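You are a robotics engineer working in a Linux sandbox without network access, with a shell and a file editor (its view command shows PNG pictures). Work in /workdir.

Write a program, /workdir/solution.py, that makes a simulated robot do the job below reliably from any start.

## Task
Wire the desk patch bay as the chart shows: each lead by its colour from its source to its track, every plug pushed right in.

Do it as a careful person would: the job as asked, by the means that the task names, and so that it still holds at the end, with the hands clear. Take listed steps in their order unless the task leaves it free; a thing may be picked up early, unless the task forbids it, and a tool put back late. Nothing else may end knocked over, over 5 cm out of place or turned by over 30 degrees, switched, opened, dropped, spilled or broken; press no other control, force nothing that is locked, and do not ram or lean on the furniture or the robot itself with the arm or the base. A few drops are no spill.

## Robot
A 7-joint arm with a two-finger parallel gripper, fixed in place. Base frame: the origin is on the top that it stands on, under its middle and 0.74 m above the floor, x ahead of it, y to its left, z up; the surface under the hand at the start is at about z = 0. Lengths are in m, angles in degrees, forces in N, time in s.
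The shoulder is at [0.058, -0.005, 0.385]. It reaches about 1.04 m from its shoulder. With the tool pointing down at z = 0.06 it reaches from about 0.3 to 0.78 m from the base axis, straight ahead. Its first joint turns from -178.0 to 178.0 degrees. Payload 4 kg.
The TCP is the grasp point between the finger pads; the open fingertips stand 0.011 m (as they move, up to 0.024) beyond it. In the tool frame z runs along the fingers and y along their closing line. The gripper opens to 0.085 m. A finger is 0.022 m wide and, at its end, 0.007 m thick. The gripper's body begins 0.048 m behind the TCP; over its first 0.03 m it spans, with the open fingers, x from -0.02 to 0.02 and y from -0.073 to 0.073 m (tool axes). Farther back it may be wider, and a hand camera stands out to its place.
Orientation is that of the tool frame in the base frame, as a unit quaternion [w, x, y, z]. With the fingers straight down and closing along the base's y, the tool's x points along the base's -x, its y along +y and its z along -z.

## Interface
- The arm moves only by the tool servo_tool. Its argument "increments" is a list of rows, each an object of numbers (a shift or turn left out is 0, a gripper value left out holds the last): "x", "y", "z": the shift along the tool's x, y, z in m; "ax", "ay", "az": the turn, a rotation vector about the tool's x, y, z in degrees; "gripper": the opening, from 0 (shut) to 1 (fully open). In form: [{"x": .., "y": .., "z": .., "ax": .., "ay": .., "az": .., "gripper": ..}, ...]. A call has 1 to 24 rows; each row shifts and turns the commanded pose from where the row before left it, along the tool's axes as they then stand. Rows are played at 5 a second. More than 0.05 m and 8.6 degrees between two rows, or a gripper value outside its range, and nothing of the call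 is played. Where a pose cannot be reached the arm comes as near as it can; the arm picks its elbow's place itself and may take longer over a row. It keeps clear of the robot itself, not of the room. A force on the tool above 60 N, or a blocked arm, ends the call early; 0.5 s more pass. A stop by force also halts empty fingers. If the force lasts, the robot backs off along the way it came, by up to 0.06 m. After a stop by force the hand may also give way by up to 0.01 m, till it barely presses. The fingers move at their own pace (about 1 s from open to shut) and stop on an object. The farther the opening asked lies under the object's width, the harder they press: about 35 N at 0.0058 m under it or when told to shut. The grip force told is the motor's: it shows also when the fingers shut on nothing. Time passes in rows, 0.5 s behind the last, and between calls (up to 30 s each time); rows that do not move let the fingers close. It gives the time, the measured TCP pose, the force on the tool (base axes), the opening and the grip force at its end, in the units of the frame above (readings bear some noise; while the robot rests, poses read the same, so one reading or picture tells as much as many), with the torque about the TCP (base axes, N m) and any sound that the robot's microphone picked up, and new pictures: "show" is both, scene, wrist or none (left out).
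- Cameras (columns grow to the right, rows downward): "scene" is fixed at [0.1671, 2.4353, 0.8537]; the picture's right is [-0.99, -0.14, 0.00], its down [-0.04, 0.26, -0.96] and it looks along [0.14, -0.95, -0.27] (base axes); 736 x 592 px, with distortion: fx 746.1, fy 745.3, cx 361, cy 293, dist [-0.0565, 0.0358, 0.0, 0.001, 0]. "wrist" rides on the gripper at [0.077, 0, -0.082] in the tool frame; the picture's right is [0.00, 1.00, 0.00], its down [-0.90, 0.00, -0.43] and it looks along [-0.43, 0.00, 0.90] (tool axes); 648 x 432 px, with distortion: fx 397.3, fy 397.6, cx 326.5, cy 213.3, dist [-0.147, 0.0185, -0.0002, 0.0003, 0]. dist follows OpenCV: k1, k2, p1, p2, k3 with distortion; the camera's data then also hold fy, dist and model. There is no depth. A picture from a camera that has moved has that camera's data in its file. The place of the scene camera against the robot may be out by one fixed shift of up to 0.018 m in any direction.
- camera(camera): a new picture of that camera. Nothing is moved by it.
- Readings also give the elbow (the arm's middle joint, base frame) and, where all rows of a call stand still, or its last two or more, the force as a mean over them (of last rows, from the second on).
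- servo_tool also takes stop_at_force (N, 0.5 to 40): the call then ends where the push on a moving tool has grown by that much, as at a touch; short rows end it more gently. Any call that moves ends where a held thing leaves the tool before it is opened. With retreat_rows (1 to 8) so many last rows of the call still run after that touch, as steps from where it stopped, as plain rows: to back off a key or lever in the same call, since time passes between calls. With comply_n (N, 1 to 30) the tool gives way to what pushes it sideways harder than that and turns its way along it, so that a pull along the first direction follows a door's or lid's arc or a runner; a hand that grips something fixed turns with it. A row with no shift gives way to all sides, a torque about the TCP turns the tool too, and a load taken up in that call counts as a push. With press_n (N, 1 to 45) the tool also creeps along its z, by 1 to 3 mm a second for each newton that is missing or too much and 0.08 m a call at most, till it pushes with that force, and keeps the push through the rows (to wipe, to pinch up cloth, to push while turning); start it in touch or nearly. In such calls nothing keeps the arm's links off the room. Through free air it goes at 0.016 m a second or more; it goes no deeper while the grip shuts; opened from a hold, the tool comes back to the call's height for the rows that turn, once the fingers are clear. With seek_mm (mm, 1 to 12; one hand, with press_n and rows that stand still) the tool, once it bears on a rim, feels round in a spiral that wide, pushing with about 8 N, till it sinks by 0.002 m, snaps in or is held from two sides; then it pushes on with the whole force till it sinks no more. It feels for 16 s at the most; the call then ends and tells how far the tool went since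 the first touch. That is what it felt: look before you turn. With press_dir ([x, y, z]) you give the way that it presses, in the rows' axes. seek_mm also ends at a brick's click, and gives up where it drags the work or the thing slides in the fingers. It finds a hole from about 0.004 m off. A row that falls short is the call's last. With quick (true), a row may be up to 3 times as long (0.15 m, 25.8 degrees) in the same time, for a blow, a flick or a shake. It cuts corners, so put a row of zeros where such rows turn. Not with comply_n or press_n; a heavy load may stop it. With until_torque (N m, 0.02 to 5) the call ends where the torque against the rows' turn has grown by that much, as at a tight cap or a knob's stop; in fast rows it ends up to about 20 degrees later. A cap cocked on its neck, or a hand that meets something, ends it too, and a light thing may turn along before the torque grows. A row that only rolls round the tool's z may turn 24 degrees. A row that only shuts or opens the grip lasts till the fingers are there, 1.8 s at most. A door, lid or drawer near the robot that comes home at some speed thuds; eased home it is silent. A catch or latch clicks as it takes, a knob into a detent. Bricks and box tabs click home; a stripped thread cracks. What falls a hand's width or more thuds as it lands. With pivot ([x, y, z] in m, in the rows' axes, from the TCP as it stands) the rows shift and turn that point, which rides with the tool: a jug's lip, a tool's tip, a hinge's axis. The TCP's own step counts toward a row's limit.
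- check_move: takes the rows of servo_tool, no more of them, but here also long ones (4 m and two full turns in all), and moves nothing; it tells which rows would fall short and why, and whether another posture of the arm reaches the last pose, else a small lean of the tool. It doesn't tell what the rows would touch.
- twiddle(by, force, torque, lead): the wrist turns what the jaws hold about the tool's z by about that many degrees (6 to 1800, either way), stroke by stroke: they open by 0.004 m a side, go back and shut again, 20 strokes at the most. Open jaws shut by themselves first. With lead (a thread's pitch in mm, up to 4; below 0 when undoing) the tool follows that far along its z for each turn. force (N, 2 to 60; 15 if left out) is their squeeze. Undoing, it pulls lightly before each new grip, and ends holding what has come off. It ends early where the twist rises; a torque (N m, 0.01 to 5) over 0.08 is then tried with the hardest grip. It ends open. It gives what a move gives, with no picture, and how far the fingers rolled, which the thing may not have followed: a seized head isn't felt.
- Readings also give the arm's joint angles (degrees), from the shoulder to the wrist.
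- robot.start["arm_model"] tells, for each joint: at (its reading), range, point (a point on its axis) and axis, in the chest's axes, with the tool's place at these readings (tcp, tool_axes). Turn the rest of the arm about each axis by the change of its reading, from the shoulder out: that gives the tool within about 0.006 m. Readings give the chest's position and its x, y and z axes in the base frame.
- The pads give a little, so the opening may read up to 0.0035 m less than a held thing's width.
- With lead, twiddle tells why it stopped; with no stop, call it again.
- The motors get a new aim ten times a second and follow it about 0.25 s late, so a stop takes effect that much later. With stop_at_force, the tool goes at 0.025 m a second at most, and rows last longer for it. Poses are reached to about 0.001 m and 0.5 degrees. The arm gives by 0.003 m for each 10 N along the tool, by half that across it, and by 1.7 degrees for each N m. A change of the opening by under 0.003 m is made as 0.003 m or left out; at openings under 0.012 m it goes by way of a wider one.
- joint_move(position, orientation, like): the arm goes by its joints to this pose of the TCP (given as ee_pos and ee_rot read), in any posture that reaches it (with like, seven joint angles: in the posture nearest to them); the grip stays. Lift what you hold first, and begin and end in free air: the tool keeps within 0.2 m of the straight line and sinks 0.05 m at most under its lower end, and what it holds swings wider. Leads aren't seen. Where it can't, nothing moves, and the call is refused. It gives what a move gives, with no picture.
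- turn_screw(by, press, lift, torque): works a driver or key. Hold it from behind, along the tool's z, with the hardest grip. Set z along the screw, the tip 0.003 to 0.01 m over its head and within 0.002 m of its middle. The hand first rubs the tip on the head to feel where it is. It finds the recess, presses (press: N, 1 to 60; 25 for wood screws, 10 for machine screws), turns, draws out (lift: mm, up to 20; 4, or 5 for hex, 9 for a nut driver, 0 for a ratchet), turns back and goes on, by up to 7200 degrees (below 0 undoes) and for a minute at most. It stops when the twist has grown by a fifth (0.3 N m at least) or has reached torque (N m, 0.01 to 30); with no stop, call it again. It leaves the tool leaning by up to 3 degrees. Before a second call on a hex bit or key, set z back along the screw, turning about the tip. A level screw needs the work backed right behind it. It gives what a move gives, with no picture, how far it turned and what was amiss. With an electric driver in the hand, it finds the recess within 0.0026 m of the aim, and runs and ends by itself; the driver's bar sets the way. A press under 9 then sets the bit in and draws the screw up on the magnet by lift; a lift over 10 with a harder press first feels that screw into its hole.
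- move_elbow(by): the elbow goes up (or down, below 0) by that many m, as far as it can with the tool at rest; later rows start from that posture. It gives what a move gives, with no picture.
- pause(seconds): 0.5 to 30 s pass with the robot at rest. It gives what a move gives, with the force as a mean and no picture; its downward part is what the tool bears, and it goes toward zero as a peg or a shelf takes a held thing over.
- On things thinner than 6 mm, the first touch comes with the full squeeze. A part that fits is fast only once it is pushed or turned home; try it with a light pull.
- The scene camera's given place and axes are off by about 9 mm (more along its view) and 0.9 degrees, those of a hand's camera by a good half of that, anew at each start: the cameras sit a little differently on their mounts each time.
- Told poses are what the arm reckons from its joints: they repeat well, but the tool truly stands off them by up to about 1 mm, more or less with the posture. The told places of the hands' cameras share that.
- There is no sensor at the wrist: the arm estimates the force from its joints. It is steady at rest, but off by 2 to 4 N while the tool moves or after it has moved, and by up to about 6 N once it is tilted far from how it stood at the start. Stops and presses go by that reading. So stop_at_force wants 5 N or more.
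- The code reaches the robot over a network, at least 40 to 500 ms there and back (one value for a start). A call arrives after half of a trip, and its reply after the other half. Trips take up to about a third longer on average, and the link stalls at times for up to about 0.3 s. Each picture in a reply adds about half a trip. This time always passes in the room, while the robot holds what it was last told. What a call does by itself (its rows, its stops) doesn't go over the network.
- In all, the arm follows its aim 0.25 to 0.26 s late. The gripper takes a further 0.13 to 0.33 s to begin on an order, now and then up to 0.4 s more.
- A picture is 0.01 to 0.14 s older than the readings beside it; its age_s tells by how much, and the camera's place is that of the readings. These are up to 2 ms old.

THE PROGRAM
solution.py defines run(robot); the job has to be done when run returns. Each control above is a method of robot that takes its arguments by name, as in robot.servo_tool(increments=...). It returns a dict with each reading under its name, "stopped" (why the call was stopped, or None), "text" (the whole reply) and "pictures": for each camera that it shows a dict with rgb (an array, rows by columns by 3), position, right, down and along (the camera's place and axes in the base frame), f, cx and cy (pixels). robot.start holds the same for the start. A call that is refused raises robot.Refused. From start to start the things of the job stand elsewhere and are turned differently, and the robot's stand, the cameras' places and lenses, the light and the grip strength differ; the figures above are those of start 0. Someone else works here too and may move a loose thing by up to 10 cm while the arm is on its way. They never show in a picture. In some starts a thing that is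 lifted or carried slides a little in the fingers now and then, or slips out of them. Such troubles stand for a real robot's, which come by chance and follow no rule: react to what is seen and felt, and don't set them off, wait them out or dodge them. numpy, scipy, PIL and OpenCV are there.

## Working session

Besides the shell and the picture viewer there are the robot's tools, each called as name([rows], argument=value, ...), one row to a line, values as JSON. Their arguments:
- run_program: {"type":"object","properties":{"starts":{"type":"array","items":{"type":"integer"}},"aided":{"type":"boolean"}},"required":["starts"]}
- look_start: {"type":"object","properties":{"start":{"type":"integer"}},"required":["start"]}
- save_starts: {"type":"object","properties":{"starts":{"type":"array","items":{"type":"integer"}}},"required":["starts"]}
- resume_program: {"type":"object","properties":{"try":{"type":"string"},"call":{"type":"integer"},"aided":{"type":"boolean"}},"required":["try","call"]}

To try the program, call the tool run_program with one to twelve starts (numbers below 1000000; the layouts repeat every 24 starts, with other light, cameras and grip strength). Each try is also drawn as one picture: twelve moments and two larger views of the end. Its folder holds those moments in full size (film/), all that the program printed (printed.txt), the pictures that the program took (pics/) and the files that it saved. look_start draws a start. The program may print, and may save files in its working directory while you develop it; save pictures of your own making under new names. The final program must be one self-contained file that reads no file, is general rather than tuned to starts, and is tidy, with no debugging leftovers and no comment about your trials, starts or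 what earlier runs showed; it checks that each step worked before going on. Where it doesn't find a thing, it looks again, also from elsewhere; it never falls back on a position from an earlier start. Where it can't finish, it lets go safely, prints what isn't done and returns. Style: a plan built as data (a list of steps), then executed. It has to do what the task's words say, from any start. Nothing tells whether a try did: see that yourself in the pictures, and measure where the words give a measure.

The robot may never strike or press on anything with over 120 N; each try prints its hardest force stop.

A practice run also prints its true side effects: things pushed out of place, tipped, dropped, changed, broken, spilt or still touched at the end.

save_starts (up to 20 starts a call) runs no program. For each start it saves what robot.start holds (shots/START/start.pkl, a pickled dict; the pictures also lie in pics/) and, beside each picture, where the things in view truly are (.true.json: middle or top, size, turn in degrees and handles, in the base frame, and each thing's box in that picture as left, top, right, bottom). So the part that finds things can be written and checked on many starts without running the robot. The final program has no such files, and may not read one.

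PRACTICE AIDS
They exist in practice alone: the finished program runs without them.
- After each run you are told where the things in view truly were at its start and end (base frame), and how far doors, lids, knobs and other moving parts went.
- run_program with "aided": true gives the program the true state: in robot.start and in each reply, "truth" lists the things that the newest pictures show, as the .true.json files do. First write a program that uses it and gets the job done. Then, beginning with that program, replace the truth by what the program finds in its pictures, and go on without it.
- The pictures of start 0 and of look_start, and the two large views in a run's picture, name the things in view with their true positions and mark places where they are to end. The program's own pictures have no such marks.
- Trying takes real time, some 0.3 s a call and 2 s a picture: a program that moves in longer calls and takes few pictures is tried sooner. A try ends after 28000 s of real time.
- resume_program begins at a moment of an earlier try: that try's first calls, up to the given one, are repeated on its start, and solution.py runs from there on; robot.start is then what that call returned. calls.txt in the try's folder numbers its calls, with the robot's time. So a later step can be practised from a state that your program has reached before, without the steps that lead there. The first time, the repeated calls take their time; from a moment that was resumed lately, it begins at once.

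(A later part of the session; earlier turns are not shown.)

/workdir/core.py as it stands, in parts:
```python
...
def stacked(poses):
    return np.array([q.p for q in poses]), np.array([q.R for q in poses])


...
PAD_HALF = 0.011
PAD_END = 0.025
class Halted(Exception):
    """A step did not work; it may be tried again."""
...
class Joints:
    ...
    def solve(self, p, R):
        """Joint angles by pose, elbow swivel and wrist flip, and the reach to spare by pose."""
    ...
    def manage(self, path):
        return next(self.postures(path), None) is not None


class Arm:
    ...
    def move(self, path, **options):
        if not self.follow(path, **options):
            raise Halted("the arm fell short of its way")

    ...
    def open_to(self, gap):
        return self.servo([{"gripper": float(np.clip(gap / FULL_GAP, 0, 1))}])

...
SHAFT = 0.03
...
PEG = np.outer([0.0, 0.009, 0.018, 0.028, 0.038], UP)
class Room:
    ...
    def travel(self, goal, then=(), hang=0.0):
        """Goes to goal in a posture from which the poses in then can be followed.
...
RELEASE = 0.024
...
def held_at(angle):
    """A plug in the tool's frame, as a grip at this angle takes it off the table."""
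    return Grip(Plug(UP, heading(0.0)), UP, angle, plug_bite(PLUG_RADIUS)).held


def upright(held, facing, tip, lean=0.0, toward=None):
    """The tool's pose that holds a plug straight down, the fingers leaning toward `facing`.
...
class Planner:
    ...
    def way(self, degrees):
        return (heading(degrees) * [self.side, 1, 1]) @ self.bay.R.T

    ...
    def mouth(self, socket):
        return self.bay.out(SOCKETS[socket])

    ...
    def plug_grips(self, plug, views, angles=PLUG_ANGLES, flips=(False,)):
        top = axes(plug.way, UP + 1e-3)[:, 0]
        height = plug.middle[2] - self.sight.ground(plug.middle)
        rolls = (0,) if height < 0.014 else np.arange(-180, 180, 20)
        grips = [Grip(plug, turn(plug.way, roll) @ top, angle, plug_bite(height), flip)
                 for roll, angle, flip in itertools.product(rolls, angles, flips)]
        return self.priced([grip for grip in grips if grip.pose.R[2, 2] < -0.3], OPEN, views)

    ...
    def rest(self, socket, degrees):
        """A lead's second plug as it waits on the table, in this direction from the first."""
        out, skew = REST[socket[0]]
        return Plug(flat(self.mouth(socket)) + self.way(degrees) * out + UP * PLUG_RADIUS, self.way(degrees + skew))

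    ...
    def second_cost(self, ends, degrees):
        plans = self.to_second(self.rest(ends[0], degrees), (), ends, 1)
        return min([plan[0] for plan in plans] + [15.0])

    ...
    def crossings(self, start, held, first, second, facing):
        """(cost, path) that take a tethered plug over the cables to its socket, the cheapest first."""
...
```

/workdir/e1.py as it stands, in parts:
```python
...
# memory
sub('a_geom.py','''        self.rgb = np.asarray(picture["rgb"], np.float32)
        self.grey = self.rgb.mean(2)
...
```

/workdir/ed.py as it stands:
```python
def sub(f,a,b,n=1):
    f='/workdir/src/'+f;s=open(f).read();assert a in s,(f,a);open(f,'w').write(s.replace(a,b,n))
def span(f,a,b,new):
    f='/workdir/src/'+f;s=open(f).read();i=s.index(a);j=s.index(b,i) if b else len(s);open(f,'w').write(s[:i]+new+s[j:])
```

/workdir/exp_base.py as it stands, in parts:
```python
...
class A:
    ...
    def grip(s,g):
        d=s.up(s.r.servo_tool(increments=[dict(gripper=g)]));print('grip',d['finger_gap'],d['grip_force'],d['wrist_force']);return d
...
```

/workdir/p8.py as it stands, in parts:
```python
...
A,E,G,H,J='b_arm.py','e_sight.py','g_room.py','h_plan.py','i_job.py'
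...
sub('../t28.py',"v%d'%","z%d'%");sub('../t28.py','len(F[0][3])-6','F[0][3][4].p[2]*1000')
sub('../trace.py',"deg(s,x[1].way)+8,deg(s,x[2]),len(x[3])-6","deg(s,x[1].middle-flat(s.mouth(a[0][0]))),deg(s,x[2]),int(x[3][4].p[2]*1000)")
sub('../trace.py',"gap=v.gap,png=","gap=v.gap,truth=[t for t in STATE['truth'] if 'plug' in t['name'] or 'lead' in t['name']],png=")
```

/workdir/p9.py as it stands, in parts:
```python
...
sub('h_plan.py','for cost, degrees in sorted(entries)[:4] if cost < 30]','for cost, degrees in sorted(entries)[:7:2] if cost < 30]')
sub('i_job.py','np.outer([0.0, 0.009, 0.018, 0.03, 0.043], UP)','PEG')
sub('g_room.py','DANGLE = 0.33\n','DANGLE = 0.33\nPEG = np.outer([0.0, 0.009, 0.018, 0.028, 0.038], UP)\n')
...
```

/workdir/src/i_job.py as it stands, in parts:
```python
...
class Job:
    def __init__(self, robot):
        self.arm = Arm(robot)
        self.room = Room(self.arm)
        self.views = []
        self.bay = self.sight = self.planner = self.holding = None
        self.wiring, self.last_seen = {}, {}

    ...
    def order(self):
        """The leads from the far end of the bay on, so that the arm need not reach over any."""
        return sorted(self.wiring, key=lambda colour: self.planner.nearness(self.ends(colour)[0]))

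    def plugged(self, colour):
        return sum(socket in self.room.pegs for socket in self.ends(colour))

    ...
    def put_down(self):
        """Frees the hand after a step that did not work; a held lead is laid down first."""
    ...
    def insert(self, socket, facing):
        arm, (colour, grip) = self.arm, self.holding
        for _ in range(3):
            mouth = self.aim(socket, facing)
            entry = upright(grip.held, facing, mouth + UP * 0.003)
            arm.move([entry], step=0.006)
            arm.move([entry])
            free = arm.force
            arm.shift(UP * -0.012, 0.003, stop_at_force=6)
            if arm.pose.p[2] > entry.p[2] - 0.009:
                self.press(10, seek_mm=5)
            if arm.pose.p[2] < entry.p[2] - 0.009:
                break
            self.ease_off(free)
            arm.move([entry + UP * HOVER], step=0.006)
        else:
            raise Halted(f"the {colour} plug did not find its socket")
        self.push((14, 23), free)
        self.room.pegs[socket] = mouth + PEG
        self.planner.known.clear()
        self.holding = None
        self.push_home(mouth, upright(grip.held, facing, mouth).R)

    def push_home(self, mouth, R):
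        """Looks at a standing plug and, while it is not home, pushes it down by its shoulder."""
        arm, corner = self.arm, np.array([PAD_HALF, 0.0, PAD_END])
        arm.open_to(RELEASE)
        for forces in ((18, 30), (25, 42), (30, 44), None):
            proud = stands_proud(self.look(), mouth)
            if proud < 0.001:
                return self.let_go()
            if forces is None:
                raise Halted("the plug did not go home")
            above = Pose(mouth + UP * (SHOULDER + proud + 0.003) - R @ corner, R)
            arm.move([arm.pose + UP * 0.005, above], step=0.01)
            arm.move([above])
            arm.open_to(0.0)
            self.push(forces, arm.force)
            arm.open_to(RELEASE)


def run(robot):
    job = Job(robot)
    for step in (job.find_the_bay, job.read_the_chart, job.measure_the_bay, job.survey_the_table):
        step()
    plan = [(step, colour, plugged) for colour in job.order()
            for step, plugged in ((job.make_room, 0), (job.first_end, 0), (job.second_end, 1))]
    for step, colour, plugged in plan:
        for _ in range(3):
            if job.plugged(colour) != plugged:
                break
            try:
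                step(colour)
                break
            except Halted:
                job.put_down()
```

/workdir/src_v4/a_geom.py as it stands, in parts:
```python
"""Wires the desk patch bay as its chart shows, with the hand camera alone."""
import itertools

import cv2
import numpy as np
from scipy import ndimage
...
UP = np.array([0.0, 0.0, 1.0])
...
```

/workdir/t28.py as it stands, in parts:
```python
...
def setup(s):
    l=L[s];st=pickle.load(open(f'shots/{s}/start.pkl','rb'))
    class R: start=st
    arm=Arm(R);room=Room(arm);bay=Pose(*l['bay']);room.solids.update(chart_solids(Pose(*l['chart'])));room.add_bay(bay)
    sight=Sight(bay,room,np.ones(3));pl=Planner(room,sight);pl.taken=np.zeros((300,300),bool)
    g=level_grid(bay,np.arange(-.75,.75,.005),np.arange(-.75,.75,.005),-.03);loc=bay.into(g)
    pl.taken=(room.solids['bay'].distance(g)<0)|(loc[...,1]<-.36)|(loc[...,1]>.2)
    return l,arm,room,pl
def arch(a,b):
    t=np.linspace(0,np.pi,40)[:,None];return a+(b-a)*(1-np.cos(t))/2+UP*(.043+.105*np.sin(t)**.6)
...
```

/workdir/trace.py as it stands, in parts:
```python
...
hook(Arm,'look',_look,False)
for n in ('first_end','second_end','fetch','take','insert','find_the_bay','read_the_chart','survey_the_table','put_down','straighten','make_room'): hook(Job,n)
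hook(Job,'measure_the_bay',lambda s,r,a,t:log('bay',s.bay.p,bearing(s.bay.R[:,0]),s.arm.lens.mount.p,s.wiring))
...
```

```bash
cd /workdir && cat > t34.py <<'P'
from t28 import *
A=[((1,1),(0,0)),((0,2),(1,0)),((1,3),(0,1)),((0,4),(1,2)),((1,5),(0,3))]
for s in (0,7):
    l,arm,room,pl=setup(s);col=lambda k:(k[0],k[1] if pl.side>0 else 5-k[1])
    for a,b in A:
        for k in (a,b): room.pegs[col(k)]=pl.mouth(col(k))+PEG
        room.cords[a]=arch(pl.mouth(col(a)),pl.mouth(col(b)))
    ends=(col((0,5)),col((1,4)));held=held_at(40);t=time.time()
    for D in (215,235,255,275):
        plug=pl.rest(ends[0],D);G=pl.plug_grips(plug,())
        print(s,D,[(g.angle,round(float(g.cost),1)) for g in G][:3],pl.second_cost(ends,D))
        g=G[0];C=pl.crossings(g.pose,g.held,*ends,pl.way(265.))
        print('   ',[(round(float(c),1),arm.joints.manage([g.before,g.pose,*p]),round(p[3].p[2],2)) for c,p in C[:8]])
        if D==235:
            P=stacked([g.before,g.pose]+C[0][1]);print(np.int32(arm.joints.solve(*P)[0][:,6,0]).T)
P
python3 t34.py
```

```text
0 215 [(55, 0.3), (50, 0.5), (45, 0.7)] 6.479163149569816
    [(1.8, False, np.float64(0.25)), (3.0, False, np.float64(0.25)), (3.9, False, np.float64(0.22)), (4.5, True, np.float64(0.18)), (5.2, True, np.float64(0.18)), (5.4, False, np.float64(0.22)), (6.7, True, np.float64(0.15)), (7.0, True, np.float64(0.15))]
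0 235 [(55, 0.0), (50, 0.1), (45, 0.2)] 15.0
    [(1.9, False, np.float64(0.25)), (3.0, False, np.float64(0.25)), (3.6, False, np.float64(0.22)), (4.5, False, np.float64(0.18)), (4.7, False, np.float64(0.18)), (5.2, False, np.float64(0.22)), (6.3, False, np.float64(0.15)), (6.5, False, np.float64(0.15))]
[[ -23  -20  -22  -11  -16  -21  -25  -28  -32  -42  -56  -58  -57]
 [  49   60   53   25   23   25   26   27   27   29   55   66   70]
 [   0    0    0    0    0    0    0    0    0    0    0    0    0]
 [ 127  124  126  115  108  105  103  102  102   96   75   67   67]
 [-102 -114 -107    0    0    0    0    0    0   -9  -23  -26  -29]
 [  34   36   34   38   48   48   49   50   50   60   83   87   90]
 [ 174 -173  179   61   42   22    2  -17  -38  -47  -28  -25  -23]]
0 255 [(55, 0.0), (50, 0.1), (45, 0.2)] 2.5069804510957328
    [(2.2, True, np.float64(0.25)), (3.2, True, np.float64(0.25)), (3.7, True, np.float64(0.22)), (4.6, True, np.float64(0.18)), (5.1, True, np.float64(0.22)), (5.4, True, np.float64(0.18)), (5.6, True, np.float64(0.15)), (5.7, True, np.float64(0.18))]
0 275 [(55, 0.0), (50, 0.1), (45, 0.2)] 3.072233858097812
    [(2.7, True, np.float64(0.25)), (3.7, True, np.float64(0.25)), (4.2, True, np.float64(0.22)), (4.9, True, np.float64(0.15)), (4.9, True, np.float64(0.18)), (5.0, True, np.float64(0.22)), (5.0, True, np.float64(0.18)), (5.5, True, np.float64(0.25))]
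7 215 [(55, 0.3), (50, 0.5), (45, 0.7)] 3.612744437219151
    [(1.8, True, np.float64(0.25)), (3.0, True, np.float64(0.25)), (3.9, True, np.float64(0.22)), (4.5, True, np.float64(0.18)), (5.2, True, np.float64(0.18)), (5.5, True, np.float64(0.22)), (6.7, True, np.float64(0.15)), (7.0, True, np.float64(0.15))]
7 235 [(55, 0.0), (50, 0.1), (45, 0.2)] 15.0
    [(1.9, False, np.float64(0.25)), (3.0, False, np.float64(0.25)), (3.6, False, np.float64(0.22)), (4.5, False, np.float64(0.18)), (4.7, False, np.float64(0.18)), (5.1, False, np.float64(0.22)), (6.3, False, np.float64(0.15)), (6.5, False, np.float64(0.15))]
[[  29   32   30   40   35   30   26   22   18    8   -7   -9   -9]
 [  49   60   53   26   24   25   26   26   26   27   52   63   67]
 [   0    0    0    0    0    0    0    0    0    0    0    0    0]
 [ 127  123  125  113  106  105  103  102  103   99   81   74   74]
 [-109 -121 -114    0    0    0    0    0    0  -10  -26  -28  -32]
 [  33   36   34   39   48   49   49   50   50   58   78   81   85]
 [ 173 -175  178   54   35   16   -3  -24  -44  -52  -29  -25  -23]]
7 255 [(55, 0.0), (50, 0.1), (45, 0.2)] 2.4936277932329887
    [(2.1, False, np.float64(0.25)), (3.2, False, np.float64(0.25)), (3.7, False, np.float64(0.22)), (4.6, False, np.float64(0.18)), (5.0, False, np.float64(0.22)), (5.3, False, np.float64(0.18)), (5.6, True, np.float64(0.15)), (5.8, True, np.float64(0.18))]
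7 275 [(55, 0.0), (50, 0.1), (45, 0.2)] 2.8001179539107515
    [(2.6, True, np.float64(0.25)), (3.6, True, np.float64(0.25)), (4.2, True, np.float64(0.22)), (4.9, True, np.float64(0.15)), (4.9, True, np.float64(0.18)), (5.0, True, np.float64(0.18)), (5.0, True, np.float64(0.22)), (5.5, True, np.float64(0.25))]
```

```bash
cd /workdir && cat > p10.py <<'P'
from ed import *
J='i_job.py'
sub('a_geom.py','import itertools\n','import itertools\nfrom collections import namedtuple\nfrom functools import partial\n')
sub(J,'self.wiring, self.last_seen = {}, {}','self.wiring, self.last_seen, self.proud = {}, {}, {}')
sub(J,'''        self.push_home(mouth, upright(grip.held, facing, mouth).R)

    def push_home(self, mouth, R):''','''        self.proud[socket] = upright(grip.held, facing, mouth - UP * SHAFT)
        self.push_home(socket)

    def push_home(self, socket):''')
sub(J,'''        arm, corner = self.arm, np.array([PAD_HALF, 0.0, PAD_END])
''','''        arm, corner = self.arm, np.array([PAD_HALF, 0.0, PAD_END])
        mouth, R = self.room.pegs[socket][0], self.proud[socket].R
''')
sub(J,'''            if proud < 0.001:
''','''            if proud < 0.001:
                del self.proud[socket]
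''')
span(J,'def run(robot):',None,'''    def mend(self, colour):
        """Goes back to the plugs of a lead that stand proud, and pushes them home."""
        for socket in self.unseated(colour):
            pose = self.proud[socket] + UP * 0.005
            way_in = [pose + -0.03 * pose.R[:, 2], pose]
            if not self.room.travel(way_in[0] + (UP * 0.06 - 0.04 * pose.R[:, 2]), way_in):
                raise Halted(f"there is no way to the {colour} plug")
            self.arm.open_to(RELEASE)
            self.arm.move(way_in, step=0.01)
            self.push_home(socket)

    def unseated(self, colour):
        return [socket for socket in self.ends(colour) if socket in self.proud]


# ---------------------------------------------------------------- the plan

# A step is tried while it is due, until its action returns without a complaint.
Step = namedtuple("Step", "title action due tries", defaults=(lambda: True, 2))


def preparation(job):
    return [Step("find the patch bay", job.find_the_bay),
            Step("read the chart", job.read_the_chart),
            Step("measure the sockets", job.measure_the_bay),
            Step("look over the leads", job.survey_the_table)]


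def lead_steps(job, colour):
    def has(count):
        return lambda: job.plugged(colour) == count

    mend = Step(f"push the {colour} plugs home", partial(job.mend, colour), partial(job.unseated, colour))
    return [Step(f"make room for the {colour} lead", partial(job.make_room, colour), has(0)),
            Step(f"put in the first {colour} plug", partial(job.first_end, colour), has(0), 5),
            mend,
            Step(f"put in the second {colour} plug", partial(job.second_end, colour), has(1), 6),
            mend]


def execute(job, plan):
    """Yields what is left undone of the steps of a plan, and why."""
    for step in plan:
        trouble = None
        for _ in range(step.tries):
            try:
                if step.due():
                    step.action()
                break
            except (Halted, job.arm.robot.Refused) as error:
                trouble = error
                job.put_down()
        else:
            if step.due():
                yield f"{step.title}: {trouble}"


def run(robot):
    job = Job(robot)
    undone = list(itertools.islice(execute(job, preparation(job)), 1))
    if not undone:
        plan = [step for colour in job.order() for step in lead_steps(job, colour)]
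        undone = list(execute(job, plan))
        if undone:
            undone = list(execute(job, plan))
    print(*(f"Not done: {text}" for text in undone), sep="\\n")
''')
sub('../trace.py',"'straighten','make_room')","'straighten','make_room','mend')")
P
python3 p10.py; ./build.sh trace.py; python3 t28.py 1 | head -3
```

```text
== 1
 white fetchC g3.1 a135->(0.01 -0.17) ok | 1st  1.8 d265 f250 z128 | 2nd  1.3 a55 f90 z0.15 4s
orange direct g0.9 a40 ok | 1st  5.0 d245 f230 z127 | 2nd  4.8 a35 f250 z0.25 11sTraceback (most recent call last):
  File "/workdir/t28.py", line 44, in <module>
    print(out,'%.0fs'%(time.time()-t0),flush=True)
    ~~~~~^^^^^^^^^^^^^^^^^^^^^^^^^^^^^^^^^^^^^^^^^
BrokenPipeError: [Errno 32] Broken pipe
Exception ignored on flushing sys.stdout:
BrokenPipeError: [Errno 32] Broken pipe
```

run_program(starts=[0,1,2,7,8,10], aided=true)

```text
start 0: the program ran to its end; ended at 3515 s after 2019 calls; force stops 0; side effects: none; picture: runs/035_start0/film.png
truly, at the start (base frame, m): red patch lead middle [0.79, -0.105, 0.003]; red plug middle [0.743, 0.003, 0.006], turned -146.0 degrees; red plug middle [0.706, -0.022, 0.006], turned -146.0 degrees; yellow patch lead middle [0.29, -0.167, 0.003]; yellow plug middle [0.307, -0.051, 0.006], turned -154.0 degrees; yellow plug middle [0.266, -0.07, 0.006], turned -154.0 degrees; green patch lead middle [0.95, -0.222, 0.003]; green plug middle [0.931, -0.106, 0.006], turned -160.0 degrees; green plug middle [0.889, -0.121, 0.006], turned -160.0 degrees; blue patch lead middle [0.184, -0.148, 0.003]; blue plug middle [0.18, -0.03, 0.006], turned -167.0 degrees; blue plug middle [0.136, -0.041, 0.006], turned -167.0 degrees; white patch lead middle [0.134, -0.256,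 0.004]; white plug middle [0.173, -0.145, 0.007], turned 171.0 degrees; white plug middle [0.13, -0.137, 0.006], turned 171.0 degrees; orange patch lead middle [0.654, -0.148, 0.003]
truly, at the end (base frame, m): red patch lead middle [0.579, -0.165, 0.117]; red plug middle [0.504, -0.178, 0.052], turned -39.0 degrees; red plug middle [0.6, -0.242, 0.052], turned 40.0 degrees; yellow patch lead middle [0.612, -0.225, 0.11]; yellow plug middle [0.6, -0.178, 0.052], turned 136.0 degrees; yellow plug middle [0.552, -0.242, 0.052], turned -10.0 degrees; green patch lead middle [0.495, -0.177, 0.11]; green plug middle [0.408, -0.178, 0.052], turned -60.0 degrees; green plug middle [0.504, -0.242, 0.052], turned 62.0 degrees; blue patch lead middle [0.461, -0.201, 0.089]; blue plug middle [0.456, -0.242, 0.052], turned 122.0 degrees; blue plug middle [0.552, -0.178, 0.052], turned -131.0 degrees; white patch lead middle [0.4, -0.173, 0.136]; white plug middle [0.36, -0.178, 0.052], turned -29.0 degrees; white plug middle [0.408, -0.242, 0.052], turned 171.0 degrees; orange patch lead middle [0.383, -0.176, 0.085]

start 1: the program ran to its end; ended at 2701 s after 1610 calls; force stops 1, the hardest at 88 N; side effects: none; picture: runs/035_start1/film.png
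truly, at the start (base frame, m): red patch lead middle [0.409, 0.105, 0.003]; red plug middle [0.307, 0.046, 0.006], turned -49.0 degrees; red plug middle [0.336, 0.012, 0.006], turned -49.0 degrees; yellow patch lead middle [0.679, -0.316, 0.003]; yellow plug middle [0.565, -0.319, 0.006], turned -44.0 degrees; yellow plug middle [0.598, -0.35, 0.006], turned -44.0 degrees; green patch lead middle [0.368, 0.213, 0.003]; green plug middle [0.252, 0.19, 0.006], turned -67.0 degrees; green plug middle [0.269, 0.148, 0.006], turned -68.0 degrees; blue patch lead middle [0.818, -0.509, 0.003]; blue plug middle [0.701, -0.523, 0.006], turned -73.0 degrees; blue plug middle [0.714, -0.565, 0.006], turned -73.0 degrees; white patch lead middle [0.932, -0.267, 0.003]; white plug middle [0.824, -0.314, 0.006], turned -55.0 degrees; white plug middle [0.849, -0.351, 0.006], turned -55.0 degrees; orange patch lead middle [0.384, -0.049, 0.003]
truly, at the end (base frame, m): red patch lead middle [0.539, -0.114, 0.086]; red plug middle [0.525, -0.041, 0.052], turned 146.0 degrees; red plug middle [0.547, -0.154, 0.052], turned -30.0 degrees; yellow patch lead middle [0.525, -0.122, 0.136]; yellow plug middle [0.48, -0.086, 0.052], turned 156.0 degrees; yellow plug middle [0.558, -0.075, 0.052], turned -69.0 degrees; green patch lead middle [0.585, -0.193, 0.098]; green plug middle [0.593, -0.109, 0.052], turned 143.0 degrees; green plug middle [0.615, -0.222, 0.052], turned 13.0 degrees; blue patch lead middle [0.571, -0.132, 0.119]; blue plug middle [0.626, -0.143, 0.052], turned 49.0 degrees; blue plug middle [0.529, -0.089, 0.053], turned 89.0 degrees; white patch lead middle [0.695, -0.224, 0.091]; white plug middle [0.66, -0.177, 0.052], turned 162.0 degrees; white plug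 middle [0.649, -0.256, 0.052], turned 29.0 degrees; orange patch lead middle [0.616, -0.251, 0.11]

start 2: the program ran to its end; ended at 2797 s after 1622 calls; force stops 0; side effects: none; picture: runs/035_start2/film.png
truly, at the start (base frame, m): red patch lead middle [0.39, 0.154, 0.005]; red plug middle [0.272, 0.158, 0.006], turned -81.0 degrees; red plug middle [0.278, 0.119, 0.007], turned -81.0 degrees; yellow patch lead middle [0.688, -0.288, 0.003]; yellow plug middle [0.57, -0.287, 0.006], turned -80.0 degrees; yellow plug middle [0.578, -0.331, 0.006], turned -80.0 degrees; green patch lead middle [0.334, 0.239, 0.003]; green plug middle [0.216, 0.246, 0.006], turned -82.0 degrees; green plug middle [0.222, 0.202, 0.006], turned -82.0 degrees; blue patch lead middle [0.803, -0.395, 0.003]; blue plug middle [0.698, -0.45, 0.006], turned -52.0 degrees; blue plug middle [0.726, -0.485, 0.006], turned -52.0 degrees; white patch lead middle [0.802, -0.229, 0.004]; white plug middle [0.71, -0.301, 0.008], turned -39.0 degrees; white plug middle [0.74, -0.331, 0.006], turned -42.0 degrees; orange patch lead middle [0.384, 0.116, 0.003]
truly, at the end (base frame, m): red patch lead middle [0.418, -0.024, 0.102]; red plug middle [0.476, -0.084, 0.052], turned -170.0 degrees; red plug middle [0.454, 0.03, 0.052], turned -45.0 degrees; yellow patch lead middle [0.485, -0.052, 0.118]; yellow plug middle [0.488, -0.004, 0.052], turned -144.0 degrees; yellow plug middle [0.409, -0.016, 0.052], turned -161.0 degrees; green patch lead middle [0.465, -0.096, 0.047]; green plug middle [0.522, -0.038, 0.052], turned 146.0 degrees; green plug middle [0.348, -0.019, 0.007], turned -133.0 degrees; blue patch lead middle [0.409, -0.042, 0.095]; blue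 plug middle [0.443, -0.049, 0.052], turned 172.0 degrees; blue plug middle [0.426, -0.128, 0.023], turned -20.0 degrees; white patch lead middle [0.614, -0.121, 0.091]; white plug middle [0.59, -0.106, 0.052], turned 146.0 degrees; white plug middle [0.578, -0.185, 0.052], turned -2.0 degrees; orange patch lead middle [0.547, -0.077, 0.13]
Not done: put in the second green plug: the second green plug can't be reached
Not done: put in the second blue plug: the second blue plug can't be reached

start 7: the program ran to its end; ended at 2301 s after 1276 calls; force stops 0; side effects: none; picture: runs/035_start7/film.png
truly, at the start (base frame, m): red patch lead middle [0.625, 0.416, 0.003]; red plug middle [0.57, 0.52, 0.006], turned -141.0 degrees; red plug middle [0.535, 0.492, 0.006], turned -141.0 degrees; yellow patch lead middle [0.299, 0.085, 0.003]; yellow plug middle [0.22, 0.174, 0.006], turned -125.0 degrees; green patch lead middle [0.801, 0.389, 0.003]; green plug middle [0.754, 0.498, 0.006], turned -145.0 degrees; green plug middle [0.717, 0.472, 0.006], turned -145.0 degrees; white plug middle [0.277, -0.004, 0.007], turned -141.0 degrees; orange patch lead middle [0.645, 0.317, 0.003]; orange plug middle [0.581, 0.406, 0.006], turned -146.0 degrees; orange plug middle [0.544, 0.381, 0.006], turned -146.0 degrees
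truly, at the end (base frame, m): red patch lead middle [0.544, 0.281, 0.082]; red plug middle [0.482, 0.231, 0.052], turned 4.0 degrees; red plug middle [0.595, 0.253, 0.052], turned 88.0 degrees; yellow patch lead middle [0.568, 0.267, 0.163]; yellow plug middle [0.55, 0.299, 0.052], turned -178.0 degrees; yellow plug middle [0.561, 0.219, 0.052], turned 33.0 degrees; green patch lead middle [0.468, 0.173, 0.133]; green plug middle [0.414, 0.163, 0.052], turned 3.0 degrees; green plug middle [0.528, 0.185, 0.052], turned 47.0 degrees; blue patch lead middle [0.489, 0.228, 0.084]; blue plug middle [0.516, 0.265, 0.052], turned 172.0 degrees; blue plug middle [0.494, 0.152, 0.052], turned 44.0 degrees; white patch lead middle [0.425, 0.153, 0.146]; white plug middle [0.38, 0.129, 0.052], turned 160.0 degrees; white plug middle [0.459, 0.117, 0.052], turned 124.0 degrees; orange patch lead middle [0.47, 0.146, 0.138]

start 8: the program ran to its end; ended at 3044 s after 2008 calls; force stops 0; side effects: none; picture: runs/035_start8/film.png
truly, at the start (base frame, m): red patch lead middle [0.713, 0.306, 0.003]; yellow patch lead middle [0.434, -0.222, 0.003]; yellow plug middle [0.362, -0.129, 0.007], turned -131.0 degrees; yellow plug middle [0.333, -0.162, 0.006], turned -132.0 degrees; green patch lead middle [0.905, 0.274, 0.003]; white patch lead middle [0.283, -0.065, 0.003]; orange patch lead middle [0.568, 0.224, 0.003]
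truly, at the end (base frame, m): red patch lead middle [0.519, 0.162, 0.08]; red plug middle [0.482, 0.09, 0.052], turned 6.0 degrees; red plug middle [0.595, 0.112, 0.052], turned 78.0 degrees; yellow patch lead middle [0.599, 0.114, 0.077]; yellow plug middle [0.55, 0.157, 0.052], turned -178.0 degrees; yellow plug middle [0.561, 0.078, 0.052], turned 28.0 degrees; green patch lead middle [0.423, 0.107, 0.071]; green plug middle [0.532, 0.203, 0.007], turned -49.0 degrees; green plug middle [0.415, 0.021, 0.052], turned 169.0 degrees; blue patch lead middle [0.482, 0.092, 0.096]; blue plug middle [0.516, 0.123, 0.052], turned 171.0 degrees; blue plug middle [0.494, 0.01, 0.052], turned 42.0 degrees; white patch lead middle [0.299, 0.065, 0.058]; white plug middle [0.38, -0.013, 0.052], turned 44.0 degrees; white plug middle [0.297, 0.224, 0.007], turned -178.0 degrees; orange patch lead middle [0.395, -0.021, 0.092]
Not done: put in the second green plug: the second green plug can't be reached
Not done: put in the second white plug: the second white plug can't be gripped

start 10: the program ran to its end; ended at 1882 s after 1121 calls; force stops 0; side effects: none; picture: runs/035_start10/film.png
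truly, at the start (base frame, m): red patch lead middle [0.128, 0.365, 0.006]; red plug middle [0.131, 0.245, 0.007], turned 10.0 degrees; red plug middle [0.172, 0.257, 0.006], turned 12.0 degrees; yellow patch lead middle [0.719, 0.197, 0.003]; yellow plug middle [0.654, 0.098, 0.006], turned -22.0 degrees; yellow plug middle [0.696, 0.082, 0.006], turned -22.0 degrees; green patch lead middle [0.087, 0.395, 0.003]; green plug middle [0.05, 0.284, 0.006], turned -29.0 degrees; blue patch lead middle [0.851, 0.184, 0.003]; blue plug middle [0.847, 0.065, 0.006], turned 13.0 degrees; blue plug middle [0.89, 0.075, 0.006], turned 13.0 degrees; white patch lead middle [0.792, 0.276, 0.003]; white plug middle [0.768, 0.161, 0.006], turned 0.0 degrees; white plug middle [0.813, 0.16, 0.006], turned 0.0 degrees; orange patch lead middle [0.292, 0.191, 0.003]; orange plug middle [0.304, 0.081, 0.006], turned 5.0 degrees
truly, at the end (base frame, m): red patch lead middle [0.403, 0.226, 0.093]; red plug middle [0.35, 0.292, 0.052], turned -178.0 degrees; red plug middle [0.446, 0.228, 0.052], turned 45.0 degrees; yellow patch lead middle [0.411, 0.219, 0.124]; yellow plug middle [0.398, 0.292, 0.052], turned 135.0 degrees; yellow plug middle [0.35, 0.228, 0.052], turned -111.0 degrees; green patch lead middle [0.512, 0.292, 0.112]; green plug middle [0.446, 0.292, 0.052], turned -168.0 degrees; green plug middle [0.542, 0.228, 0.052], turned 24.0 degrees; blue patch lead middle [0.461, 0.209, 0.095]; blue plug middle [0.494, 0.292, 0.056], turned 138.0 degrees; blue plug middle [0.398, 0.228, 0.052], turned -135.0 degrees; white patch lead middle [0.585, 0.261, 0.163]; white plug middle [0.542, 0.292, 0.052], turned -157.0 degrees; white plug middle [0.59, 0.228, 0.052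], turned 45.0 degrees; orange patch lead middle [0.521, 0.284, 0.087]
Not done: push the blue plugs home: there is no way to the blue plug
Not done: push the blue plugs home: there is no way to the blue plug
```

```bash
cd /workdir; ./ev.sh 0 1 2 7 8 10 | cut -c1-330
```

```text
== runs/035_start0/log.txt
#51 fir yellow: fetch fetch J J J J J p0.0 J J J J J
#218 sec yellow: r209D249h289 [#235 the fingers came down on something]
#239 sec yellow: r208D249h295 p0.2
#291 fir red: fetch seek p0.0
#393 sec red: r225D228h197 p-0.2 J J
#449 fir blue: fetch p20.2 p0.0
#569 sec blue: r206D299h271 p0.0
#623 fir green: fetch seek p0.0
#731 sec green: r235D241h220 straighten r246D254h240 straighten [#775 the second green plug can't be gripped]
#779 sec green: r241D254h242 p0.0
#832 fir orange: fetch J J J J J J J p4.0 p0.2 J J J J J J
#965 sec orange: r105D281h164 straighten J J J J J J J r146D289h317 straighten [#1030 the fingers shut to 0.0 mm]
#1034 sec orange: J J J J r189D284h190 straighten J J J J r229D265h220 straighten J J J J [#1098 the second orange plug can't be gripped]
#1102 sec orange: r229D265h223 straighten r229D265h225 straighten [#1161 the second orange plug can't be gripped]
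#1165 sec orange: r228D265h224 straighten r228D265h225 straighten [#1226 the second orange plug can't be gripped]
#1230 sec orange: r229D265h224 straighten r228D265h225 straighten [#1291 the second orange plug can't be gripped]
#1295 sec orange: r233D264h226 straighten r227D266h226 straighten [#1385 the second orange plug can't be gripped]
#1392 fir white: fetch [#1422 the fingers came down on something]
#1426 fir white: fetch [#1452 the white lead is not where it was]
#1456 fir white: J J p10.2 p0.0
#1528 sec white: r245D258h244 straighten r246D255h238 straighten [#1569 the second white plug can't be gripped]
#1573 sec white: r248D255h238 straighten r247D255h239 straighten [#1613 the second white plug can't be gripped]
#1617 sec white: r247D255h238 straighten r248D255h239 straighten [#1657 the second white plug can't be gripped]
#1661 sec white: r247D255h238 straighten r245D255h238 straighten [#1701 the second white plug can't be gripped]
#1705 sec white: r246D255h238 straighten r242D254h237 straighten [#1745 the second white plug can't be gripped]
#1749 sec white: r243D254h236 straighten [#1760 the white lead is not where it was]
#1764 sec orange: r194D262h220 straighten r226D266h232 straighten J [#1808 the second orange plug can't be gripped]
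#1812 sec orange: r207D267h218 straighten [#1864 the fingers came down on something]
#1868 sec orange: r210D268h231 straighten [#1882 the fingers came down on something]
#1886 sec orange: r211D268h232 straighten r224D275h241 J J J J J p0.4
#1967 sec white: r250D222h228 p0.0
== runs/035_start1/log.txt
#53 fir white: fetch J J J J fetch [#138 the white lead is not where it was]
#142 fir white: fetch [#175 the white lead is not where it was]
#179 fir white: fetch J J J J J J J J J J J J J p9.8 p9.8 p-0.4 J J J J J J J
#354 sec white: r133D303h350 straighten [#361 the second white plug can't be reached]
#365 sec white: r134D303h355 straighten [#377 the second white plug can't be reached]
#381 sec white: r134D303h352 straighten [#396 the second white plug can't be reached]
#400 sec white: r133D303h351 straighten [#406 the second white plug can't be reached]
#420 sec white: r134D303h353 straighten [#426 the second white plug can't be reached]
#433 fir orange: J J J J p-0.2
#495 sec orange: r222D254h229 p-0.6
#571 fir green: J J p-0.4
#643 sec green: r186D300h335 straighten r225D284h309 p0.2
#727 fir blue: fetch [#762 the fingers shut to 3.5 mm]
#766 fir blue: fetch [#827 the fingers came down on something]
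#831 fir blue: [#846 the fingers came down on something]
#850 fir blue: fetch p10.6 p0.0
#957 sec blue: r227D267h244 p9.8 p0.2
#1028 fir red: J J J J p10.4 p0.2 J J J J J J J
#1138 sec red: r218D282h305 J J J J p4.4 p4.0 p4.4
#1207 men red: p4.8 p4.6 p4.0 STOP#1246(the force on the tool passed its limit ) p0.0
#1256 fir yellow: fetch J J J fetch J p0.2
#1398 sec yellow: r114D267h243 p10.2 p0.4
#1464 sec white: r162D302h339 [#1488 the fingers came down on something]
#1492 sec white: J J J J J J J r162D302h339 straighten r225D255h271 p10.6 p10.2 p0.2
== runs/035_start2/log.txt
#49 fir white: fetch [#75 the white lead is not where it was]
#79 fir white: fetch J J J J J J J J J p-0.4 J J J J J
#204 sec white: r219D273h302 seek p1.0 p0.4
#273 fir orange: fetch p0.2
#375 sec orange: r204D223h174 p18.8 p0.8
#438 fir green: J J J p10.4 p0.4
#514 sec green: r179D309h347 straighten [#520 the second green plug can't be reached]
#524 sec green: r178D308h346 straighten [#530 the second green plug can't be reached]
#554 sec green: r178D309h347 straighten [#560 the second green plug can't be reached]
#577 fir blue: fetch p11.4 p0.6
#693 sec blue: r82D234h166 [#707 the fingers shut to 3.7 mm]
#711 sec blue: r75D228h173 straighten [#717 the second blue plug can't be reached]
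#721 sec blue: r75D228h172 straighten [#727 the second blue plug can't be reached]
#731 sec blue: r75D228h163 straighten [#744 the second blue plug can't be reached]
#758 sec blue: r76D227h171 straighten [#764 the second blue plug can't be reached]
#771 fir red: fetch fetch J J p11.4 p0.4
#932 sec red: r132D274h242 straighten [#942 the red lead is not where it was]
#946 sec red: r152D241h216 [#960 the fingers came down on something]
#964 sec red: r147D244h212 straighten r140D259h258 straighten J J J J [#1017 the fingers came down on something]
#1021 sec red: r146D258h236 J J J J [#1041 the red lead is not where it was]
#1045 sec red: r133D249h206 straighten [#1068 the fingers shut to 0.0 mm]
#1072 sec red: r129D250h202 straighten [#1097 the second red plug can't be reached]
#1105 fir yellow: fetch seek p10.2 p0.2
#1214 sec yellow: r235D243h229 straighten r243D233h216 straighten [#1257 the second yellow plug can't be gripped]
#1261 sec yellow: r237D224h203 STOP#1328(the arm was blocked; the commanded pose) [#1328 a move was stopped: stopped in row 2: the arm was blocked; the command]
#1337 sec yellow: J J J r234D226h203 J J J STOP#1366(the arm was blocked; the commanded pose) [#1366 a move was stopped: stopped in row 4: the arm was blocked; the command]
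#1375 sec yellow: J J J r222D219h236 seek p11.4 p0.2
#1440 sec green: r164D318h1 straighten [#1446 the second green plug can't be reached]
#1450 sec green: r165D319h356 straighten [#1460 the second green plug can't be reached]
#1464 sec green: r166D319h357 straighten [#1470 the second green plug can't be reached]
#1474 sec green: r164D319h0 straighten [#1480 the second green plug can't be reached]
#1484 sec green: r164D319h357 straighten [#1490 the second green plug can't be reached]
#1494 sec green: r164D319h358 straighten [#1504 the second green plug can't be reached]
#1508 sec blue: r77D232h198 straighten [#1514 the second blue plug can't be reached]
#1518 sec blue: r76D232h198 straighten [#1524 the second blue plug can't be reached]
#1528 sec blue: r54D25h26 straighten [#1534 the second blue plug can't be reached]
#1538 sec blue: r78D232h195 straighten [#1544 the second blue plug can't be reached]
#1548 sec blue: r77D231h196 straighten [#1554 the second blue plug can't be reached]
#1558 sec blue: r79D231h195 straighten [#1567 the second blue plug can't be reached]
#1571 sec red: r157D262h234 seek p0.2
== runs/035_start7/log.txt
#50 fir yellow: J J J J J J p2.4 p0.0
#127 sec yellow: r192D281h318 p0.2
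#182 fir red: fetch J J p0.0
#279 sec red: r212D216h184 p11.0 p0.0
#346 fir blue: J J J p11.2 p0.6
#421 sec blue: r172D319h356 straighten [#427 the second blue plug can't be reached]
#431 sec blue: r172D319h357 straighten [#437 the second blue plug can't be reached]
#441 sec blue: r171D319h357 straighten [#450 the second blue plug can't be reached]
#454 sec blue: r168D318h353 straighten [#466 the second blue plug can't be reached]
#470 sec blue: r162D317h356 straighten [#476 the second blue plug can't be reached]
#493 fir green: fetch seek p10.0 p0.2
#612 sec green: r92D264h324 p2.4 p0.2
#679 fir orange: fetch J J p0.4
#793 sec orange: r163D317h345 p0.0
#848 fir white: [#861 the white lead is not where it was]
#865 fir white: fetch [#907 the white lead is not where it was]
#911 fir white: J seek p0.0
#986 sec white: r159D196h176 straighten [#992 the second white plug can't be reached]
#996 sec white: r160D196h177 straighten [#1012 the white lead is not where it was]
#1016 sec white: r163D196h178 straighten r132D302h351 straighten J J J J J [#1064 the white lead is not where it was]
#1068 sec white: r131D303h347 [#1089 the white lead is not where it was]
#1093 sec white: r132D302h346 straighten [#1113 the white lead is not where it was]
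#1117 sec white: r132D303h347 p11.2 p0.6
#1190 sec blue: r152D318h171 straighten J J J J r233D276h290 J J J J p0.2
== runs/035_start8/log.txt
#48 fir yellow: p10.2 p-0.2
#128 sec yellow: r185D284h320 straighten r220D274h302 p0.4
#204 fir red: fetch p-0.2
#307 sec red: r213D222h194 p18.2 p0.2
#375 fir blue: J J J J J J J J J J J p11.0 p-0.2
#462 sec blue: r192D318h345 straighten [#468 the second blue plug can't be reached]
#472 sec blue: r190D318h344 straighten [#478 the second blue plug can't be reached]
#482 sec blue: r190D319h344 straighten r223D286h305 seek p10.4 p0.4
#568 fir green: fetch J [#661 there is no way to the green lead's first socket]
#677 fir green: fetch J J J J fetch p7.0 p-0.4
#846 sec green: r206D229h200 straighten r239D241h211 straighten [#889 the second green plug can't be gripped]
#893 sec green: r247D244h219 straighten r245D244h218 straighten [#935 the second green plug can't be gripped]
#939 sec green: r247D244h220 straighten r247D244h223 straighten [#981 the second green plug can't be gripped]
#985 sec green: r245D244h221 straighten r244D244h219 straighten [#1027 the second green plug can't be gripped]
#1031 sec green: r245D244h219 straighten r241D243h214 straighten [#1073 the second green plug can't be gripped]
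#1077 sec green: r245D243h221 straighten r244D244h220 straighten [#1120 the second green plug can't be gripped]
#1127 fir orange: J J J J J p0.6
#1228 sec orange: J J J J r109D288h346 [#1265 the arm fell short of its way]
#1271 sec orange: r120D276h326 J J J J p0.2 J J
#1339 fir white: J J J p20.2 p-0.2
#1415 sec white: r235D251h227 straighten r244D245h221 straighten [#1456 the second white plug can't be gripped]
#1460 sec white: r247D245h223 straighten [#1471 the white lead is not where it was]
#1475 sec white: r246D245h222 straighten r239D245h221 straighten [#1523 the second white plug can't be gripped]
#1527 sec white: r239D245h221 straighten r240D245h221 straighten [#1574 the second white plug can't be gripped]
#1578 sec white: r240D245h219 straighten r239D245h221 straighten [#1627 the second white plug can't be gripped]
#1631 sec white: r239D245h220 straighten [#1642 the white lead is not where it was]
#1646 sec green: r204D193h176 straighten [#1655 the second green plug can't be reached]
#1659 sec green: r204D193h175 straighten [#1665 the second green plug can't be reached]
#1709 sec white: r240D245h221 straighten r240D245h220 straighten [#1755 the second white plug can't be gripped]
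#1759 sec white: r241D245h222 straighten r238D245h221 straighten [#1805 the second white plug can't be gripped]
#1809 sec white: r239D245h221 straighten r239D245h219 straighten [#1854 the second white plug can't be gripped]
#1858 sec white: r238D245h220 straighten r238D245h218 straighten [#1905 the second white plug can't be gripped]
#1909 sec white: r238D245h223 straighten r239D245h220 straighten [#1955 the second white plug can't be gripped]
#1959 sec white: r236D245h220 straighten r237D245h220 straighten [#2004 the second white plug can't be gripped]
== runs/035_start10/log.txt
#55 fir white: fetch [#82 the white lead is not where it was]
#86 fir white: fetch J J J J J J J J J p0.2 J J J J J
#217 sec white: r183D279h317 p0.0
#275 fir orange: p20.0 p11.8 p0.0
#356 sec orange: r65D252h311 p0.2 J J J
#421 fir green: p0.6
#485 sec green: r200D278h310 p0.0
#541 fir blue: fetch J [#631 there is no way to the blue lead's first socket]
#646 fir blue: J J J J p10.0 p0.0
#715 sec blue: r236D242h214 seek p10.8 p4.4 p4.2
#785 men blue: [#785 there is no way to the blue plug]
#796 fir red: J J J J J J J p2.4 p0.2
#875 sec red: r212D285h313 p0.0
#931 fir yellow: fetch p0.0
#1032 sec yellow: r235D230h214 straighten r243D254h245 p-0.2
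```

```bash
cd /workdir; ls; wc -l src/*.py; cat build.sh ev.sh; ls runs 2>/dev/null | tail -5; ls -d */ 
```

```text
__pycache__
build.sh
core.py
dev.py
e1.py
e10.py
e2.py
e3.py
e4.py
e5.py
e6.py
e7.py
e8.py
e9.py
ed.py
ev.sh
exp0.py
exp1.py
exp2.py
exp3.py
exp4.py
exp5.py
exp6.py
exp7.py
exp8.py
exp_base.py
fin.py
kin0.py
lay.py
layouts.pkl
lg.sh
lib0.py
mont.py
o1.txt
o2.txt
p1.py
p10.py
p2.py
p3.py
p4.py
p5.py
p6.py
p7.py
p8.py
p9.py
pics
rr.py
runs
shots
solution.py
src
src_v1
src_v2
src_v3
src_v4
start0
sv.py
t1.py
t10.py
t11.py
t12.py
t13.py
t14.py
t15.py
t16.py
t17.py
t18.py
t19.py
t2.py
t20.py
t21.py
t22.py
t23.py
t24.py
t25.py
t26.py
t27.py
t28.py
t29.py
t3.py
t30.py
t31.py
t32.py
t33.py
t34.py
t4.py
t5.py
t6.py
t7.py
t8.py
t9.py
trace.py
v
   214 src/a_geom.py
   273 src/b_arm.py
   136 src/c_bay.py
    58 src/d_chart.py
   302 src/e_sight.py
   230 src/g_room.py
   367 src/h_plan.py
   473 src/i_job.py
  2053 total
#!/bin/bash
# usage: build.sh [extra files]  -> solution.py
cat src/[a-y]_*.py > core.py
cat core.py "$@" > solution.py
python3 -m py_compile solution.py
#!/bin/bash
# one line per step: failures only
for s in "$@"; do f=$(ls -d runs/*_start$s/log.txt | tail -1); echo == $f
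python3 - $f <<'P'
import sys,re
out=[];last=None
for l in open(sys.argv[1]):
    m=re.match(r' *([\d.]+) #(\d+) (.*)',l)
    if not m:
        if 'Error' in l or 'line' in l: out.append('\n'+l.strip()[:150])
        continue
    n,t=m[2],m[3]
    if re.match(r'> (first_end|second_end|mend)',t): w=t.split();out.append('\n#%s %s %s:'%(n,w[1][0:3],w[2]))
    elif re.match(r'> (fetch|straighten|nudge|pull|sweep|clear)',t): out.append(' '+t.split()[1])
    elif t[0]=="!" and len(t.split())>2:
        msg=t.split(' ',2)[2][:70]
        out.append(' [#%s %s]'%(n,msg))
    elif t.startswith('STOP') and 'force on the tool changed' in t: out.append(' seek')
    elif t.startswith('STOP') and 'it sank' not in t: out.append(' STOP#%s(%s)'%(n,t.split(':',1)[-1][1:40]))
    elif t.startswith('found') and ' D' in t: out.append(' '+re.sub(r'.* h(\d+)\) r(\d+) D(\d+).*',r'r\2D\3h\1',t))
    elif t.startswith('joint_move'): out.append(' J')
    elif t.startswith('SOUND'): out.append(' '+t[:40])
    elif t.startswith('proud'): out.append(' p'+t.split()[1])
seen=set()
for line in ''.join(out).split('\n'):
    k=re.sub(r'#\d+|red|yellow|green|blue|white|orange','',line)
    if '[' in k and k in seen: continue
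    seen.add(k)
    if line: print(line)
P
done
035_start1
035_start10
035_start2
035_start7
035_start8
__pycache__/
pics/
runs/
shots/
src/
src_v1/
src_v2/
src_v3/
src_v4/
start0/
v/
```

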